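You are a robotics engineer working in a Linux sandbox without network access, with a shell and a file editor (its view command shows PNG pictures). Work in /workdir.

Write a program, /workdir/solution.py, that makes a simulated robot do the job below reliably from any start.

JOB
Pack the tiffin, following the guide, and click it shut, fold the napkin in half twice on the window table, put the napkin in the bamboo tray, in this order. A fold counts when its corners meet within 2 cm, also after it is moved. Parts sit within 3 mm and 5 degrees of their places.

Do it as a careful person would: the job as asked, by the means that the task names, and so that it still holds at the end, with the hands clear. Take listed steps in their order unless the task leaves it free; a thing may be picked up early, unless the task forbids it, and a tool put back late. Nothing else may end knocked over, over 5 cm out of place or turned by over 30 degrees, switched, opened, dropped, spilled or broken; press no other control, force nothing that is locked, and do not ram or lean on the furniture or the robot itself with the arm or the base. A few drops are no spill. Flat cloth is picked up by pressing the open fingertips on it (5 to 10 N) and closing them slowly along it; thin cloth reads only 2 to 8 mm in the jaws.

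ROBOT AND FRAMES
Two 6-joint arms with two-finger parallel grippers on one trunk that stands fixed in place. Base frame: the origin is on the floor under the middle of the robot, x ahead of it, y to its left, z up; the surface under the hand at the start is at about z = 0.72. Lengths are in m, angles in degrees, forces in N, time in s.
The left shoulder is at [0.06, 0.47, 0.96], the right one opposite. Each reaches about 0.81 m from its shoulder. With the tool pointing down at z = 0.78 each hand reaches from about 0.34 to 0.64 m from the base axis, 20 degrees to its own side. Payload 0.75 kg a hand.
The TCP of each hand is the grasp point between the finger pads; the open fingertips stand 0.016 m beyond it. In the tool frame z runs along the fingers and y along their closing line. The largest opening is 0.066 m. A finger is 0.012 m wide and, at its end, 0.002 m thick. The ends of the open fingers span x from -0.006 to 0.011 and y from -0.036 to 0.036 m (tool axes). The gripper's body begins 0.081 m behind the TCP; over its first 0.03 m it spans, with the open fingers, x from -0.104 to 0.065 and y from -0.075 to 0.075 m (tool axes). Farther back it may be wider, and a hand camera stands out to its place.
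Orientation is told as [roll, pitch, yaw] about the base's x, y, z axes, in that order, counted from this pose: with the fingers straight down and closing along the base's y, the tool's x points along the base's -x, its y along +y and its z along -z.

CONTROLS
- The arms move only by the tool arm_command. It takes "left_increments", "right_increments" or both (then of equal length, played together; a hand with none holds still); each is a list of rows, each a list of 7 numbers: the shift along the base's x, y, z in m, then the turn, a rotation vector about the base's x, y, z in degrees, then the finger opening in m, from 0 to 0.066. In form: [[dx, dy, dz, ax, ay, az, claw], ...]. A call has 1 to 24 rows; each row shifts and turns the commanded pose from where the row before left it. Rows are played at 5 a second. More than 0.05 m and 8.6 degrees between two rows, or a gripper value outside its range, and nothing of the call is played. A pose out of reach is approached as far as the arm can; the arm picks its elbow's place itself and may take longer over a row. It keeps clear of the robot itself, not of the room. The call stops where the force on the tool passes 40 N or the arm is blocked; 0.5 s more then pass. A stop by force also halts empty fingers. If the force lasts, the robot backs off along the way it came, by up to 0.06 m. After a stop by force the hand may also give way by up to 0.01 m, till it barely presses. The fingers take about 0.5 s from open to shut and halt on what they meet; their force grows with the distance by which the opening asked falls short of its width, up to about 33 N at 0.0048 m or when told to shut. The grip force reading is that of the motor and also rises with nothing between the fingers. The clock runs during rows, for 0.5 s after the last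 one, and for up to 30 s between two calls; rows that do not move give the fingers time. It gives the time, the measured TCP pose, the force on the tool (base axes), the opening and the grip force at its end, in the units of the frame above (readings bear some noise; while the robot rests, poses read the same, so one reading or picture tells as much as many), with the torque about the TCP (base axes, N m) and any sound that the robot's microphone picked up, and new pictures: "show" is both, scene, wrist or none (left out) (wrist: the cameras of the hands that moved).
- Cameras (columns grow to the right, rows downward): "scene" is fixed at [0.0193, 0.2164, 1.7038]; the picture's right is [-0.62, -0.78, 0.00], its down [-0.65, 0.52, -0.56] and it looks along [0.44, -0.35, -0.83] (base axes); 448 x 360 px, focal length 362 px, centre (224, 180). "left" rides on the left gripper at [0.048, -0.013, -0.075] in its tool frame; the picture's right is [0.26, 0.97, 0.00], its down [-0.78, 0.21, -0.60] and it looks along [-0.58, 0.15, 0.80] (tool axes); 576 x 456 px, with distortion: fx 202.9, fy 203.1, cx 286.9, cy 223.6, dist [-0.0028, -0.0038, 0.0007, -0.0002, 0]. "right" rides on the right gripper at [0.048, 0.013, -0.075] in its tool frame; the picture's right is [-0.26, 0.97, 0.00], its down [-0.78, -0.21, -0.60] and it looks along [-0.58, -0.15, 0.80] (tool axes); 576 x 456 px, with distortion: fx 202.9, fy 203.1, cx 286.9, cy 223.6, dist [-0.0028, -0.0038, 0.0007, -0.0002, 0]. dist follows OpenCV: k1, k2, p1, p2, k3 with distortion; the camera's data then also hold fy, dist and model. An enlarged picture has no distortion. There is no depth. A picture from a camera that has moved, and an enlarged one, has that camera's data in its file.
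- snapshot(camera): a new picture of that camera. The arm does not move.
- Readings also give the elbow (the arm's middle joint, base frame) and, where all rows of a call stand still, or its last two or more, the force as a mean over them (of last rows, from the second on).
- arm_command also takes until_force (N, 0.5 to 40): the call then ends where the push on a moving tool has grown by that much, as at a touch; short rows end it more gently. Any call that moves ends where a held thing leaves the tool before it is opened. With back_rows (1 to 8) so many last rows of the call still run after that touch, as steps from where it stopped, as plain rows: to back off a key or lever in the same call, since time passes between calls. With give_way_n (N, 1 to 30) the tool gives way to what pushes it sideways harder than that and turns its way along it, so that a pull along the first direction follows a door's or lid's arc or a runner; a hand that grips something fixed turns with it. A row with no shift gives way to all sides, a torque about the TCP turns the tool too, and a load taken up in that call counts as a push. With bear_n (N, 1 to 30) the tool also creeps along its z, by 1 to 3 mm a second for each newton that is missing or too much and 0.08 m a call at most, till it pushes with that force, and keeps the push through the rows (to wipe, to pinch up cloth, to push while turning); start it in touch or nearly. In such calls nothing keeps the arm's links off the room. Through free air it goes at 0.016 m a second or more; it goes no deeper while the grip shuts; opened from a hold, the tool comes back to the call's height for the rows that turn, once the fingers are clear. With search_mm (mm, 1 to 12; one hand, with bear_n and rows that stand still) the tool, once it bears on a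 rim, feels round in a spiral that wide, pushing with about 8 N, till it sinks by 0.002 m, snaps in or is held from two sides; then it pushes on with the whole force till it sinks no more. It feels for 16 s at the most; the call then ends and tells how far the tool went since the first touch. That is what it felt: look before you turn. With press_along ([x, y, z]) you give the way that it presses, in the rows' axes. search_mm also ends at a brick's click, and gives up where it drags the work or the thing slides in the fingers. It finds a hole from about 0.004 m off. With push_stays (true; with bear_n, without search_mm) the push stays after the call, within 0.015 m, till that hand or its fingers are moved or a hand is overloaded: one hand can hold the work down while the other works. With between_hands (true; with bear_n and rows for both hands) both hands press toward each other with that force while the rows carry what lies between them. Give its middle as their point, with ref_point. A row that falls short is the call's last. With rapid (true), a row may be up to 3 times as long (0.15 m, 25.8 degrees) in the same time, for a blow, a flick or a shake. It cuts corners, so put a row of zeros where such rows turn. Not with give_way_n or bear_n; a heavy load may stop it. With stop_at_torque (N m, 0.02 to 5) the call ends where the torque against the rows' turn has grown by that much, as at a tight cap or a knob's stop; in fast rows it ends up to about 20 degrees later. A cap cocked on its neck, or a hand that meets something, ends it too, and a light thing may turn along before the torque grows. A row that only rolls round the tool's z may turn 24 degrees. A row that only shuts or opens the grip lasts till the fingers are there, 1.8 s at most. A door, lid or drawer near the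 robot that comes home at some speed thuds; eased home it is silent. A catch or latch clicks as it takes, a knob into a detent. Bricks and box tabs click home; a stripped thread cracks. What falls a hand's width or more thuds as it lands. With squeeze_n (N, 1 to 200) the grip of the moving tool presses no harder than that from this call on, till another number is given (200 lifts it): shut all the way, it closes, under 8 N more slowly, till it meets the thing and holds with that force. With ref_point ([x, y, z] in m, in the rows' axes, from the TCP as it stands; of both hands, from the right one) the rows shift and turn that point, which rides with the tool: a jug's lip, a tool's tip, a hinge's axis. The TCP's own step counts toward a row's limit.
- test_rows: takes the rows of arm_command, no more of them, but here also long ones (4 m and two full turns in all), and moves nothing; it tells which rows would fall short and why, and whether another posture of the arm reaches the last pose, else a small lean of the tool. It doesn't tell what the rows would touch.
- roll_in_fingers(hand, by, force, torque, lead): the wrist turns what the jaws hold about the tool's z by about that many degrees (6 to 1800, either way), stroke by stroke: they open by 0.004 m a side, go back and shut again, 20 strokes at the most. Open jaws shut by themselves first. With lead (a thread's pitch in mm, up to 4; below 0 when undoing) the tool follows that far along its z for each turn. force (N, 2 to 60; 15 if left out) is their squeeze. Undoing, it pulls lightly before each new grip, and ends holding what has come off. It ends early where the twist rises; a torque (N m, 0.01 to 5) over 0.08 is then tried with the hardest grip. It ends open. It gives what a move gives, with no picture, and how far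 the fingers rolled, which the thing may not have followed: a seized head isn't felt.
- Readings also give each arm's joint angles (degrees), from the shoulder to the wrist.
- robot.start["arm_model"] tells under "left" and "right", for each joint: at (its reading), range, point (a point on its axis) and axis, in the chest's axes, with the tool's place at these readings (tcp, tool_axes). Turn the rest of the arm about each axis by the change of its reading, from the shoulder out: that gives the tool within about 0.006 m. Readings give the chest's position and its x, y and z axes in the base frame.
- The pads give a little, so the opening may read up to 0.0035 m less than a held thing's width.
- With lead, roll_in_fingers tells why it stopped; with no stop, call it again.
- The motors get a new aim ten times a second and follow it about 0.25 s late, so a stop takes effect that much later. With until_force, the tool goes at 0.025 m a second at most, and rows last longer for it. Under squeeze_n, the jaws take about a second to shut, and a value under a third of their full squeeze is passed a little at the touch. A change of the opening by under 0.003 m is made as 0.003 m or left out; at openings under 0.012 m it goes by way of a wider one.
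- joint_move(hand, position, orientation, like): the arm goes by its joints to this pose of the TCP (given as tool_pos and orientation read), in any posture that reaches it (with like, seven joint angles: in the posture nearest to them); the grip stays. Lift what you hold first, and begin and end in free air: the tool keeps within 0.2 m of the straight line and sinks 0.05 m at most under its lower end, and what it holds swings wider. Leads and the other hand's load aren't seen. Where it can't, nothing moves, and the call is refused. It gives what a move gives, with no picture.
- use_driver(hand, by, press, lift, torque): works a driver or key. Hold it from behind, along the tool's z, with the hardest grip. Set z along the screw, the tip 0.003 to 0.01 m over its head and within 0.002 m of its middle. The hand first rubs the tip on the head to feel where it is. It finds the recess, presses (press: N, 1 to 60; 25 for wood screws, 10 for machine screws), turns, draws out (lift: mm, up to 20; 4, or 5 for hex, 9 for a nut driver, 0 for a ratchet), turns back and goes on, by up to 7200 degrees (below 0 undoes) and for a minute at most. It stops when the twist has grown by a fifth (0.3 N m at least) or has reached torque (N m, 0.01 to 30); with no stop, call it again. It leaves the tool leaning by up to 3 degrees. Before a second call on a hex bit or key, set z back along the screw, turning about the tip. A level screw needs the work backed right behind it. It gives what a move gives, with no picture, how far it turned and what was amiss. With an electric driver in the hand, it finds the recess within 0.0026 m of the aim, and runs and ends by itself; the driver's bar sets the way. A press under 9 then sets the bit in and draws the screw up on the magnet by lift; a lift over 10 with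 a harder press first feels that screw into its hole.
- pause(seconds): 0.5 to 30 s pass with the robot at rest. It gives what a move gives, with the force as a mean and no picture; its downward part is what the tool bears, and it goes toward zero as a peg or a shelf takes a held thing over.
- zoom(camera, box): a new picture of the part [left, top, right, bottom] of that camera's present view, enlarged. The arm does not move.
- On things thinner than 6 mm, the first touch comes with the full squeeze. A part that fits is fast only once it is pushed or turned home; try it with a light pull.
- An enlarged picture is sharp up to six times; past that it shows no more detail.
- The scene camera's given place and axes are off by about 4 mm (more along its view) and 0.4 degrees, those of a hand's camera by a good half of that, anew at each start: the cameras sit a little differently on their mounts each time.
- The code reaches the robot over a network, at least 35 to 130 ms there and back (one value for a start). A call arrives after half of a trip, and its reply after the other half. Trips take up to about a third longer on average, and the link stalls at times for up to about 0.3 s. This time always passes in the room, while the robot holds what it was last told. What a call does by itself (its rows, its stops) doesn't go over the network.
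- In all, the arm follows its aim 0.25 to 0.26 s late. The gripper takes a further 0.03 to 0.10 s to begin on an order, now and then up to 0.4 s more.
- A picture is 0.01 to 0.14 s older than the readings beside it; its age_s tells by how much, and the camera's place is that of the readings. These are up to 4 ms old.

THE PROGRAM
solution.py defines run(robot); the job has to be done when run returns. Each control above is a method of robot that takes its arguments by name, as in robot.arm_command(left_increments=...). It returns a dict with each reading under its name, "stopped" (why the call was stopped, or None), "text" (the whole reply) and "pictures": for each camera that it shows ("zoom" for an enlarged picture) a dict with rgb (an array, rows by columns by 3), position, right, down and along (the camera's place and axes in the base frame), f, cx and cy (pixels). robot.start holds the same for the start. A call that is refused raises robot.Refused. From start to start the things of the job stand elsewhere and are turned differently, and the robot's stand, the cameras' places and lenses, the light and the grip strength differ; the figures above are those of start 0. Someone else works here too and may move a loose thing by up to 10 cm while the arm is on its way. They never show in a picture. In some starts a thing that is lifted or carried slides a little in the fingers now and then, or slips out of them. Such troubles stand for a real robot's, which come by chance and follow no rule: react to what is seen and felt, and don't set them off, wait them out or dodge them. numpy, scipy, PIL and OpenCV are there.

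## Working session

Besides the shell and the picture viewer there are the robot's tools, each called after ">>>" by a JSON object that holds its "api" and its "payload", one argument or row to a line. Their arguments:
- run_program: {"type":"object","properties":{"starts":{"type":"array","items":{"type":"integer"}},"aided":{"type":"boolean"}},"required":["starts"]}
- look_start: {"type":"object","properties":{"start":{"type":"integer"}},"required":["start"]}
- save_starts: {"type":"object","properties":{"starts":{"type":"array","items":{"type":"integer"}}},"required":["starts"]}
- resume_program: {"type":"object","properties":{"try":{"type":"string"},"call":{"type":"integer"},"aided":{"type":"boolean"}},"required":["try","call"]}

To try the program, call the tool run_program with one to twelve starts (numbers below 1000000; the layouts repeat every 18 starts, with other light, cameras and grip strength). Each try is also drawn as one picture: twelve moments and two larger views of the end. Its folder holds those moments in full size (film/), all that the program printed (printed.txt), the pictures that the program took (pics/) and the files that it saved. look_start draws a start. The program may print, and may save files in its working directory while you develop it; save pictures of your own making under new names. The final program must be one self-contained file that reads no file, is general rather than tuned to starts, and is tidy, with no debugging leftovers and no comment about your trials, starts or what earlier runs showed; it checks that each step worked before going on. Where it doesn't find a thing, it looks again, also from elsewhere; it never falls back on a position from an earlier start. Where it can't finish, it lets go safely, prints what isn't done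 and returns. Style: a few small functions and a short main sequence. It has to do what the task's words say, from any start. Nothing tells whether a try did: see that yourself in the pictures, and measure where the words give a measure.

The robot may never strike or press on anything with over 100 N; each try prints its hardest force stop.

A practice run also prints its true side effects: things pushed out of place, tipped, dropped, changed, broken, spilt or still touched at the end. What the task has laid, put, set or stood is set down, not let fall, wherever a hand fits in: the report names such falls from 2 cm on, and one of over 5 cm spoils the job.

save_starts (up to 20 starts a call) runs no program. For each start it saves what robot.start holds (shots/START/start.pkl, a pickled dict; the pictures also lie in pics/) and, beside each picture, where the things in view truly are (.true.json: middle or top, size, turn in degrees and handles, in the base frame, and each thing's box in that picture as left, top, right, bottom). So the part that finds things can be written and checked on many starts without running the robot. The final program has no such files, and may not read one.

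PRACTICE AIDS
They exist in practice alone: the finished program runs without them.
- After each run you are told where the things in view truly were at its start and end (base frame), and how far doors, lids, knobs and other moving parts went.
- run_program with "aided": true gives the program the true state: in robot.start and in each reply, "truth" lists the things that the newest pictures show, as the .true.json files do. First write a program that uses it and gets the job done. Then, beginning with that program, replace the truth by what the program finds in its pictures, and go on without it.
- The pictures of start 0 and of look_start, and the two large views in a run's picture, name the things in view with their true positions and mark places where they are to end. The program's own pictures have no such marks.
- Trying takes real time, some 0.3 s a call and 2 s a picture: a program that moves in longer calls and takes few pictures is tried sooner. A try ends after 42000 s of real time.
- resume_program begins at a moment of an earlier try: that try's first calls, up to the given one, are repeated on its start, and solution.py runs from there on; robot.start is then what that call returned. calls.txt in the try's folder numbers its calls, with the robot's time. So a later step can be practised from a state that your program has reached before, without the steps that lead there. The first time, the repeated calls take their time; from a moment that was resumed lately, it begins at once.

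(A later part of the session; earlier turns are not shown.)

```bash
cd /workdir && wc -l src/*.py && cat src/70_napkin.py
```

```text
   82 src/10_head.py
  193 src/20_arm.py
  141 src/30_view.py
  116 src/40_calib.py
  206 src/50_things.py
   65 src/55_survey.py
  365 src/60_tiffin.py
  520 src/70_napkin.py
   21 src/90_main.py
 1709 total


# ---------------------------------------------------------------- the napkin

NAPKIN, CHECKS = 0.26, 0.028                   # its side, and the period of its pattern
TABLE_EDGE = 0.22                              # from the board's middle to the table's near edge
PRESS = dict(bear_n=9, press_along=[0, 0, -1])
LIGHT_PRESS = dict(PRESS, bear_n=4)
FIRST_END, FIRST_WAY = np.array([0.372, -0.005, TABLE_Z]), np.radians(-160)      # where the first crease is laid, and from which way
SECOND_WAY = np.radians(-60)                   # the way that the second fold goes
BRUSH = ((-0.185, 0.145, 1), (-0.18, 0.13, 1), (-0.1, 0.105, 1), (-0.06, 0.085, 1), (-0.02, 0.055, 0.8), (0, 0.014, 0.6))  # way, height, lean
OVERHANG, STUB, INSET, SPAN = 0.02, 0.016, 0.014, 0.102    # the held corner: past the table, in the jaws, from its edge, from the other hand
SHORT, WIDE = 0.031, 0.007                     # how far before its mark, and how far outward, that corner is let go
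START_OF_WAY = np.array([0.38, 0.0, TABLE_Z])
TURN_YAW = -np.pi
KEEL = (0.046, 0.03, 0.018)
Box = namedtuple("Box", "middle sides angle axes")


class Cloth:
    """Where some views show the napkin, on a plan round a point."""

    def __init__(self, views, centre, half=0.16, z=TABLE_Z + 0.002):
        self.plan = Plan(centre[:2], half, 0.001)
        votes = sum(self.vote(view, z) for view in views)
        mask = cv2.morphologyEx(np.uint8(votes > 0), cv2.MORPH_OPEN, disc(2))
        _, patches, sizes, _ = cv2.connectedComponentsWithStats(cv2.morphologyEx(mask, cv2.MORPH_CLOSE, disc(4)))
        self.mask = (patches > 0) & (sizes[patches, cv2.CC_STAT_AREA] > 1000)
        self.points = self.plan.xy[self.mask]
        rim = self.mask & (cv2.dilate(np.uint8((votes < 0) & ~self.mask), disc(1)) > 0)
        slope = np.stack(np.gradient(cv2.GaussianBlur(np.float32(self.mask), (0, 0), 3)), -1)
        self.rim, self.outward = self.plan.xy[rim], -unit(slope[rim] + 1e-9)

    def vote(self, view, z):
        """Above 0 for cloth (red checks, and what is not as yellow as wood beside them), below 0 for none."""
        rgb, seen = self.plan.lay(view, view.rgb, z)
        red, green, blue = np.moveaxis(rgb, 2, 0)
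        total = rgb.sum(2) + 20
        seen = (seen > 0.5) & (total > 0.3 * np.percentile(total, 95))
        yellow = (green - blue) / total
        checks = cv2.erode(np.uint8(seen & ((red - 2 * green + blue) / total > 0.1)), disc(2))
        if checks.sum() < 50:
            return -1.0 * seen
        near = cv2.dilate(checks, disc(26)) > 0
        pale = np.median(yellow[seen & (cv2.morphologyEx(checks, cv2.MORPH_CLOSE, disc(14)) > 0)])
        wood = np.float32(seen & (yellow > pale + 0.025))
        around = cv2.blur(yellow * wood, (61, 61)) / (cv2.blur(wood, (61, 61)) + 1e-6)
        cloth = near & (yellow < pale + np.maximum(0.025, 0.5 * (around - pale)))
        return seen * np.where(cloth | (checks > 0), 1.0, -0.9)

    def recentre(self, box):
        """A box's middle, moved so that its sides lie on the edges in sight."""
        middle = box.middle
        for axis, half in zip(box.axes, box.sides / 2):
            facing, along = self.outward @ axis[:2], (self.rim - middle[:2]) @ axis[:2]
            shifts = [np.median(along[sign * facing > 0.9]) - sign * half for sign in (1, -1) if (sign * facing > 0.9).sum() > 25]
            middle = middle + axis * np.mean(shifts or [0])
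        return middle

    def box(self, near):
        """The rectangle that fits it, with its first axis near a bearing."""
        angle = near + wrap(np.angle(((self.outward @ [1, 1j]) ** 4).sum()) / 4 - near, np.pi / 2)
        axes = turn(angle * UP).T[:2]
        along = self.points @ axes[:, :2].T
        low, high = np.percentile(along, [5, 95], axis=0)
        return Box(at((low + high) / 2 @ axes, TABLE_Z), (high - low) / 0.9, angle, axes)


def redness(view, point, ahead, steps, across):
    """How red the table looks, and whether it is seen, on a grid of steps ahead of a point and across."""
    grid = at(point, TABLE_Z + 0.001) + steps[:, None, None] * ahead + across[:, None] * np.cross(UP, ahead)
    pixels = view.project(grid)
    rgb = sample(view.rgb, pixels)
    return rgb @ [1, -2, 1] / (rgb.sum(2) + 20), sample(view.free, pixels) > 0.5


def stripes(view, point, ahead, span):
    """How far a point lies past the beginning of a red stripe, judged from the checks within a span of it."""
    steps, across = np.arange(-span, span, 0.001), np.arange(-0.03, 0.03, 0.001)
    red, seen = redness(view, point, ahead, steps, across)
    phases = 2 * np.pi / CHECKS * np.stack(np.meshgrid(steps, across, indexing="ij"), -1)[seen]
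    waves = np.linalg.lstsq(np.c_[np.sin(phases), np.cos(phases), np.ones(len(phases))], red[seen], rcond=None)[0]
    return np.arctan2(waves[2], waves[0]) * CHECKS / (2 * np.pi)


def hem(view, point, outward):
    """How far outward of a point the checks end."""
    steps, across = np.arange(-0.045, 0.045, 0.001), np.arange(-CHECKS, CHECKS, 0.001)
    red, seen = redness(view, point, outward, steps, across)
    red, count = np.minimum(red, 0.12), seen.sum(1, keepdims=True) + 1e-6
    pattern = np.abs((red - (red * seen).sum(1, keepdims=True) / count) * seen / count @ np.exp(2j * np.pi * across / CHECKS))
    clear = count[:, 0] > 30
    last = np.cumsum(clear * np.clip(pattern - 0.01, -0.006, 0.006)).argmax()
    if not 5 < last < len(steps) - 4 or not clear[last - 2:last + 4].all():
        raise Mishap("the napkin's edge is not in sight")
    return steps[last]


def find_corner(view, corner, *outwards):
    """The napkin's corner near a guess, between the edges that face these two ways."""
    for outward, other in (outwards, outwards[::-1]) * 2:
        corner = corner + outward * hem(view, corner - 0.034 * other, outward)
    return corner


def table_edge(arm):
    """A point of the table's free left edge, and its bearing: a line that two views show at the same place."""
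    plan, slants, arm.opening = Plan((0.45, 0.32), (0.12, 0.08), 0.001), np.radians(np.arange(-4, 4.1, 0.5)), OPEN
    for x in (0.38, 0.43):
        scores = []
        for y, z in ((0.2, 0.93), (0.28, 0.9)):
            arm.move(*arm.reaching(np.array([x, y, z]), hand_pose(0)))
            view = look(arm)
            layers, seen = plan.lay(view, view.layers, TABLE_Z)
            step = np.minimum(np.linalg.norm(np.gradient(layers, axis=1), axis=2), 0.1) * cv2.erode(seen, disc(2))
            i, j = np.indices(step.shape)
            scores.append([map_coordinates(step, [i, j + slant * (i - len(i) // 2)], order=1).mean(0) for slant in slants])
        score = np.min(scores, 0)
        k, j = np.unravel_index(score.argmax(), score.shape)
        DEBUG("table", plan.xy[len(i) // 2, j], slants[k], score.max() / np.median(score))
        if score.max() > 4 * np.median(score):
            return at(plan.xy[len(i) // 2, j], TABLE_Z), slants[k]
    raise Trouble("the table's edge is not to be found")


def survey(arm, guess, near=0.0):
    """The napkin's box from two views of one hand; and the first view."""
    arm.opening = OPEN
    for _ in range(3):
        views, side = [], np.sign(arm.shoulder[1])
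        for yaw in (0.0, -side * np.pi / 2):
            spot = arm.shoulder + limited(at(guess - 0.03 * heading(yaw) - arm.shoulder, 0), 0.56)
            arm.move(*arm.reaching(at(spot, TABLE_Z + 0.22), hand_pose(yaw)))
            views.append(look(arm))
        box = Cloth(views, guess, 0.33).box(near)
        DEBUG("survey", box)
        if gap(box.middle, guess) < 0.08:
            break
        guess = box.middle
    return box, views[0]


def hover(poses, box, red=None):
    """Bring the hands over their poses, and correct these by the edges and the stripes seen from there."""
    for arm, (pos, rot) in poses.items():
        arm.move(*arm.reaching(pos + rot @ TIP + 0.18 * UP, rot))
    settle({arm: arm.reaching(pos + rot @ TIP + 0.09 * UP, rot) for arm, (pos, rot) in poses.items()}, 0.01)
    better = {}
    for arm, (pos, rot) in poses.items():
        view = look(arm)
        shift = Cloth([view], arm.tip, 0.19).recentre(box) - box.middle
        DEBUG("hover", {arm: shift})
        if np.linalg.norm(shift) > 0.025:
            raise Mishap("the napkin has moved")
        if red is not None:
            shift = shift - red * stripes(view, pos + shift + rot @ TIP, red, 0.042)
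        better[arm] = pos + shift, rot
    return better


def lift_off(arms, height):
    """Take the push off pressing hands and raise them straight up."""
    goals = {arm: arm.pos + height * UP for arm in arms}
    play({arm: [[*0.004 * unit(at(arm.pos - arm.shoulder, 0)) + 0.012 * UP, 0, 0, 0, arm.opening]] for arm in arms})
    for _ in range(16):
        if low := [arm for arm in arms if arm.pos[2] < goals[arm][2] - 0.0015]:
            play({arm: [[*at(0.5 * (goals[arm] - arm.pos), max(0.003, height / 2)), 0, 0, 0, arm.opening]] for arm in low})


def rock(slopes, push):
    """Turn pressed hands about their fingertips till the lines between these have such slopes; give the slopes and heights."""
    rows = {}
    for arm, slope in slopes.items():
        spin = (slope - arm.rot[2, 1]) * np.cross(arm.rot[:, 1], UP)
        rows[arm] = [[*np.cross(arm.rot @ TIP, spin), *np.degrees(spin), arm.opening]] + [[0] * 6 + [arm.opening]] * 2
    play(rows, **push)
    return np.array([(arm.rot[2, 1], arm.tip[2]) for arm in slopes]).T


def even_out(arms, push):
    """Rock pressed hands to feel where they stand lowest, on both fingertips, and leave them so."""
    (up, first), (down, second) = [rock(dict.fromkeys(arms, slope), push) for slope in (0.055, -0.055)]
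    level = np.clip((up + down) / 2 - (first - second) / [arm.opening + 0.004 for arm in arms], -0.04, 0.04)
    for _ in range(3):
        if np.abs(rock(dict(zip(arms, level)), push)[0] - level).max() < 0.005:
            break
    DEBUG("level", arms, level)


def press_on(poses, push=PRESS, level=True):
    """Set the open fingertips on the cloth at these poses; level ones press alike."""
    creep = {arm: 0.004 * unit(at(pos - arm.shoulder, 0)) for arm, (pos, _) in poses.items()}
    for height in (0.03, 0.014):
        settle({arm: (pos - creep[arm] + height * UP, rot) for arm, (pos, rot) in poses.items()}, height / 8)
    play({arm: [[*-creep[arm] / 9, 0, 0, 0, arm.opening]] * 9 for arm in poses}, **push)
    if level:
        even_out(poses, push)


def press_astride(poses, red):
    """Press the fingertips on, evenly on both sides of a middle line where a red stripe begins."""
    for tolerance in (0.0025, 0.003, 0.004, CHECKS):
        press_on(poses)
        misses = {arm: stripes(look(arm), arm.tip, red, 0.042) for arm in poses}
        DEBUG("pressed", misses)
        poses = {arm: (pos - 0.7 * misses[arm] * red, rot) for arm, (pos, rot) in poses.items() if abs(misses[arm]) > tolerance}
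        if not poses:
            return
        lift_off(poses, 0.016)


def stroke(openings):
    """Move each hand's pressed fingertips through its openings."""
    play({arm: [[0] * 6 + [width] for width in widths] for arm, widths in openings.items()}, **PRESS)
    for arm, widths in openings.items():
        arm.opening = widths[-1]


def pinch_layer(arms, thickness=0.004):
    """With the fingertips pressed on, pinch up a single layer; give the hands that got none."""
    stroke({arm: [*np.arange(arm.opening - 0.004, 0.0105, -0.004), 0, 0, 0] for arm in arms})
    for _ in range(3):
        if halted := [arm for arm in arms if arm.width > thickness]:
            DEBUG("shut", arms, [])
            stroke({arm: (0.026, 0.026, 0, 0, 0) for arm in halted})
    DEBUG("shut", arms, [])
    return [arm for arm in arms if arm.width < 0.0008]


def carry(holds, ahead, places, step=0.02):
    """Take what the hands hold through places: each a point for its middle, a turn and a backward lean. Give the last poses.

    holds gives each hand's fingertips and orientation for the middle at the origin and no turn. The hands
    lean, also for their reach, about the held crease, which lies across the bearing `ahead`.
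    """
    ways = {arm: [] for arm in holds}
    for point, spin, lean in places:
        for arm, (tip, rot) in holds.items():
            tip, toward = point + turn(spin * UP) @ tip, ahead + spin
            rot = leaning(-lean, toward) @ turn(spin * UP) @ rot
            ways[arm].append(arm.reaching(tip, rot, toward + np.pi * (heading(toward) @ (tip - arm.shoulder) < 0) if len(holds) > 1 else None))
    sweep(ways, step)
    return {arm: way[-1] for arm, way in ways.items()}


def drape(poses, ahead, end, toward, lean):
    """Lift pinched cloth till it hangs, turn its side `ahead` toward a bearing, brush it along and lay it flat up to `end`."""
    start, spin = at(np.mean([arm.tip for arm in poses], 0), TABLE_Z), wrap(toward - ahead)
    holds = {arm: (at(arm.tip - start + 0.002 * unit(at(arm.tip - start, 0)), 0), rot) for arm, (_, rot) in poses.items()}
    (begin, *_), *slope = [(end + way * heading(toward) + height * UP, spin, lean * share) for way, height, share in BRUSH]
    settle(carry(holds, ahead, [(start + 0.03 * UP, 0, 0)]), 0.003)
    DEBUG("lifted", holds)
    carry(holds, ahead, [(at(start + (begin - start) * k, begin[2]), spin * k, lean * k) for k in (0, 0.25, 0.5, 0.75, 1, 1, 1)])
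    DEBUG("hang", toward)
    settle(carry(holds, ahead, slope, 0.012), 0.004)
    DEBUG("down", toward)
    let_go(poses, toward)
    DEBUG("left", toward)


def let_go(arms, toward):
    """Open the fingers a little, and tip the ridge over forward on the way up."""
    for arm in arms:
        arm.opening = 0.02
    play({arm: [[0] * 6 + [w] for w in (0.012, 0.02)] for arm in arms})
    sweep({arm: [arm.reaching(arm.tip + way * heading(toward) + rise * away(arm.rot), arm.rot) for way, rise in ((0.02, 0.02), (0.025, 0.08))]
           for arm in arms}, 0.01)


def slide_napkin(arm, pose, shift, spin=0.0):
    """Press the open fingertips on the napkin, and draw and turn it on the table."""
    arm.opening, (pos, rot) = OPEN, pose
    arm.move(pos + 0.07 * UP, rot)
    press_on({arm: pose}, LIGHT_PRESS if spin else PRESS)
    DEBUG("see", "on")
    for _ in range(4):
        rest, twist = at(pos + shift - arm.pos, 0), spin - turn_between(rot, arm.rot)[2]
        count = round(max(np.linalg.norm(rest) / 0.008, abs(twist) / 0.07))
        if count:
            play({arm: [[*rest / count, 0, 0, np.degrees(twist) / count, OPEN]] * count}, **LIGHT_PRESS)
    lift_off([arm], 0.016)
    arm.move(arm.pos + 0.06 * UP)


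def line_ends(left, right, box):
    """The hands' poses at both ends of the middle line that runs across the table; None if these are out of easy reach."""
    poses = {}
    for arm, yaw in ((left, box.angle - np.pi / 2), (right, box.angle + np.pi / 2)):
        poses[arm] = pos, rot = arm.reaching(box.middle - heading(yaw) * (box.sides[1] / 2 - 0.03), hand_pose(yaw, 0.21, yaw), yaw)
        if pos[0] < 0.29 or rot[2, 2] > -0.85 or any(arm.posture(pos + rise * UP, rot, 0.08) is None for rise in (0, 0.1)):
            return None
    return poses


def first_fold(left, right, box, red):
    """Pinch both ends of the middle line, let the halves hang together, and draw them toward the robot."""
    poses, left.opening, right.opening = line_ends(left, right, box), 0.04, 0.04
    aims = hover(poses, box, red)
    for _ in range(3):
        press_astride(aims, red)
        aims = {arm: aims[arm] for arm in pinch_layer(aims)}
        if not aims:
            DEBUG("pinched", red)
            return drape(poses, box.angle + np.pi, FIRST_END, FIRST_WAY, 0.25)
        lift_off(aims, 0.016)
        for arm in aims:
            arm.grip(0.04)
    raise Mishap("the napkin is not in the fingers")


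def beside(corner, way, ahead, inward):
    """A point of the doubled napkin: ahead of an open corner along the way that it lies, and inward from its open edge."""
    return at(corner + ahead * heading(way) - inward * heading(way + np.pi / 2), TABLE_Z)


def overhang(arm, box, near):
    """Slide the doubled napkin till its left end stands out past the table's edge; give its open corner and its way."""
    edge, slant = table_edge(arm)
    out, way = heading(slant + np.pi / 2), slant - np.radians(87)
    goal = edge + (max(near + 0.15, 0.41) - edge[0]) * heading(slant) + OVERHANG * out
    corner, lies = box.middle - box.sides / 2 @ box.axes, box.angle + np.pi / 2
    for _ in range(3):
        spot = beside(corner, lies, 0.045, 0.055)
        slide_napkin(arm, tip_pose(spot, hand_pose(lies + np.pi)), beside(goal, way, 0.045, 0.055) - spot, way - lies)
        arm.move(*tip_pose(goal + 0.075 * UP, hand_pose(slant)))
        corner, lies = find_corner(look(arm), goal, -heading(way), heading(way + np.pi / 2)), way
        DEBUG("slid", corner - goal)
        if abs((corner - goal) @ out) < 0.005:
            return corner, way
    raise Mishap("the napkin does not slide to the table's edge")


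def pinch_corner(arm, corner, way):
    """Take both layers of the overhanging corner by their faces, and stand the hand up over the table."""
    def pose(ahead, height, lean=1.0):
        return tip_pose(beside(corner, way, STUB + ahead, INSET) + height * UP, hand_pose(way + np.pi / 2, lean, way))

    arm.opening = 0.026
    arm.move(*pose(-0.05, 0.06))
    arm.move(*pose(-0.035, -0.002), within=0.002)
    arm.move(*pose(-0.003, -0.001), step=0.008, within=0.0015)
    arm.opening = 0.012
    arm.move(*pose(0, 0.001), step=0.004)
    arm.grip(0.0, 2, squeeze_n=200)
    DEBUG("face", arm)
    if arm.width < 0.0005:
        raise Mishap("the napkin's corner is not in the fingers")
    sweep({arm: [pose(0.022 * share, 0.005, 1 - 0.7 * share) for share in (0, 0.5, 1)]}, 0.01)


def draw_back(left, right, corner, way, goal):
    """Press on the far end and draw the napkin back on to the table, the held corner following."""
    right.opening = 0.04
    pos, rot = right.reaching(beside(corner, way, 0.23, 0.075), hand_pose(way + np.radians(150)))
    right.move(*right.reaching(pos + 0.12 * UP, rot))
    press_on({right: (pos, rot)}, LIGHT_PRESS)
    ends = {right: (beside(goal, SECOND_WAY, 0.23, 0.075), hand_pose(np.pi / 2, 0.1, np.pi / 2)),
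            left: (beside(goal, SECOND_WAY, STUB + 0.006, INSET), hand_pose(SECOND_WAY + np.pi / 2, 0.25, SECOND_WAY))}
    starts = {arm: (arm.tip, arm.rot) for arm in ends}
    for share in (0.25, 0.5, 0.75, 1, 1):
        rows = {}
        for arm, (tip, rot) in starts.items():
            pos, rot = tip_pose(tip + share * (ends[arm][0] - tip), turn(share * turn_between(rot, ends[arm][1])) @ rot)
            rows[arm] = [[*at(pos - arm.pos, 0) / 6, *np.degrees(turn_between(arm.rot, rot)) / 6, arm.opening]] * 6
        play(rows, **LIGHT_PRESS)
    lift_off([right], 0.016)
    lift_off([left], 0.006)
    right.move(*right.reaching(right.tip + 0.07 * UP, right.rot))


def pinch_end(arm, rot, end, way):
    """Pinch up the hem near this point of it: one fingertip holds the cloth still while the other gathers it."""
    ahead, arm.opening = heading(way), OPEN
    arm.move(*arm.reaching(end + 0.035 * ahead + 0.06 * UP, rot))
    shift = hem(look(arm), beside(end, way, 0, -0.022), -ahead)
    DEBUG("end", shift)
    arm.opening = 0.034
    press_on({arm: tip_pose(end + (0.016 - shift) * ahead, rot)})
    widths = [*np.arange(0.03, 0.0105, -0.004), 0, 0]
    play({arm: [[*0.002 * ahead, 0, 0, 0, width] for width in widths] + [[0] * 7] * 2}, **PRESS)
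    arm.opening = 0.0
    lift_off([arm], 0.01)
    if arm.width < 0.0005:
        raise Mishap("the napkin's hem is not in the fingers")


def lay_over(left, right, rots, far, way):
    """Lift the held hem, which draws the far end nearer, and set it down just short of that end."""
    starts = {arm: arm.tip for arm in rots}

    def poses(share, height):
        ends = {left: beside(far, way, -SHORT, INSET - WIDE), right: beside(far, way, -SHORT - 0.015, INSET - WIDE + SPAN)}
        return {arm: arm.reaching(at(start + share * (ends[arm] - start), TABLE_Z + height + 0.004 * (arm is right)), rots[arm], way)
                for arm, start in starts.items()}

    def through(*places):
        sweep({arm: [poses(*place)[arm] for place in places] for arm in starts}, 0.015)

    far = far - 0.052 * heading(way)
    through((0, 0.04), (0, 0.09), (0, 0.12), (0.2, 0.11))
    for place in ((0.45, 0.09), (0.6, 0.075), (0.72, 0.06)):
        through(place)
        with suppress(Mishap):
            far = find_corner(look(left), far, heading(way), heading(way + np.pi / 2))
            break
    DEBUG("far", far, way)
    through((0.75, 0.055), (0.95, 0.025))
    settle(poses(1, 0.011), 0.002)
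    DEBUG("set", far, way)
    for arm in starts:
        arm.opening = 0.012
    play({arm: [[0] * 6 + [arm.opening]] * 2 for arm in starts})
    sweep({arm: [arm.reaching(arm.tip + 0.008 * heading(way) + rise * UP, arm.rot, way) for rise in (0.03, 0.05)] for arm in starts}, 0.01)
    return far


def smooth(arm, spot, way):
    """Hold the cloth down with one fingertip while the other strokes the standing hem flat."""
    arm.opening = 0.012
    press_on({arm: arm.reaching(spot, hand_pose(way + np.pi / 2, 0.06, way), way)}, LIGHT_PRESS, level=False)
    widths = np.arange(0.018, 0.05, 0.006)
    play({arm: [[*0.003 * heading(way), 0, 0, 0, width] for width in widths]}, **LIGHT_PRESS)
    arm.opening = widths[-1]
    lift_off([arm], 0.016)


def second_fold(left, right, box, near):
    """Take the doubled napkin's left end in both hands and lay it on the other end."""
    corner, way = overhang(left, box, near)
    pinch_corner(left, corner, way)
    draw_back(left, right, corner, way, beside(np.array([max(near + 0.02, 0.29), 0.135, 0]), SECOND_WAY, 0, -NAPKIN / 2))
    way, corner = SECOND_WAY, beside(left.tip, SECOND_WAY, -STUB - 0.006, -INSET)
    DEBUG("back", corner, way)
    rots = {left: hand_pose(way + np.pi / 2, -0.3, way + np.pi / 2), right: hand_pose(way + np.pi / 2, 0.45, way + np.pi / 2)}
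    left.move(*tip_pose(at(left.tip, TABLE_Z + 0.01), rots[left]), step=0.01)
    pinch_end(right, rots[right], beside(corner, way, 0, INSET + SPAN), way)
    far = lay_over(left, right, rots, beside(corner, way, NAPKIN, 0), way)
    right.move(*right.reaching(right.tip + 0.08 * UP - 0.04 * heading(way + np.pi / 2), right.rot))
    DEBUG("up", far, way)
    smooth(left, beside(far, way, -SHORT - 0.018, 0.015), way)
    DEBUG("folded", far, way)


def turn_napkin(arm, box):
    """Turn the folded napkin on the table till its last crease faces the tray."""
    spin = wrap(np.pi - box.angle)
    slide_napkin(arm, arm.reaching(box.middle, hand_pose(box.angle + TURN_YAW)), START_OF_WAY - box.middle, spin)
    DEBUG("left", -np.pi / 2)


def put_napkin(arm, box, tray):
    """Pinch the folded napkin at its last crease and draw it over the rim into the tray."""
    arm.opening, ahead = KEEL[0], box.angle + np.pi / 2
    pose = arm.reaching(box.middle + (box.sides[1] / 2 - KEEL[2]) * box.axes[1], hand_pose(ahead), ahead + np.pi)
    press_on(hover({arm: pose}, box))
    DEBUG("see", "press")
    stroke({arm: np.arange(arm.opening - 0.004, KEEL[1] - 0.001, -0.004)})
    lift_off([arm], 0.004)
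    arm.grip(0.0, 2)
    DEBUG("see", "keel")
    DEBUG("shut", [arm], [])
    inward = wrap(tray.yaw, np.pi / 2) - np.pi / 2
    entry = tray.pos - 0.125 * heading(inward)
    way = [(at(arm.tip + 0.01 * heading(ahead), TABLE_Z + 0.02), 0, 0)]
    way += [(at(tray.pos + along * heading(inward), z), wrap(inward - ahead), 0)
            for along, z in ((-0.115, 0.765), (-0.075, 0.767), (0.02, 0.758), (0.048, 0.742))]
    settle(carry({arm: (np.zeros(3), pose[1])}, ahead + np.pi, way, 0.01), 0.003)
    DEBUG("down", inward)
    play({arm: [[0] * 6 + [width] for width in (*[0] * 4, *np.linspace(0.01, KEEL[0], 6))]}, **dict(PRESS, bear_n=5))
    arm.opening = KEEL[0]
    lift_off([arm], 0.016)
    arm.move(arm.pos + 0.1 * UP)
    DEBUG("left", inward)


def folds(box):
    """How often the napkin is folded, by its size; None if it lies in no such shape."""
    for count, sides in enumerate(((1, 1), (0.5, 1), (0.5, 0.5))):
        if np.abs(box.sides - NAPKIN * np.array(sides)).max() < 0.03:
            return count


def fold_napkin(left, right, near):
    """Fold the napkin twice, going by how it is seen to lie; give its box."""
    box, view = survey(left, np.array([near + 0.2, 0.1, TABLE_Z]))
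    for _ in range(8):
        guess, angle = box.middle, box.angle
        if folds(box) is None:
            raise Trouble("the napkin is crumpled")
        if folds(box) == 2:
            return box
        try:
            if folds(box) == 1:
                second_fold(left, right, box, near)
                guess, angle = beside(left.tip, SECOND_WAY, -0.03, 0.05), SECOND_WAY + np.pi / 2
            elif line_ends(left, right, box):
                first_fold(left, right, box, box.axes[0] * np.sign(CHECKS / 4 - abs(stripes(view, box.middle, box.axes[0], 0.1))))
                guess, angle = FIRST_END - 0.06 * heading(FIRST_WAY), FIRST_WAY
            else:
                guess = np.array([max(0.39, near + 0.16), 0.08, TABLE_Z])
                shift = guess - box.middle
                slide_napkin(left, left.reaching(box.middle + 0.07 * unit(shift), hand_pose(wrap(bearing(shift), np.pi))), shift)
        except Mishap as mishap:
            DEBUG("mishap", mishap)
            retire(right)
            retire(left)
        park(right)
        box, view = survey(left, guess, angle)
    raise Trouble("the napkin does not let itself be folded")


def stow_napkin(left, bench, box):
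    """Turn the folded napkin toward the tray and draw it in."""
    right = bench.arm
    turn_napkin(left, box)
    park(left)
    tray = bench.all("tray")[0]
    inspect(bench, tray)
    box, _ = survey(right, START_OF_WAY, np.pi)
    put_napkin(right, box, tray)
```

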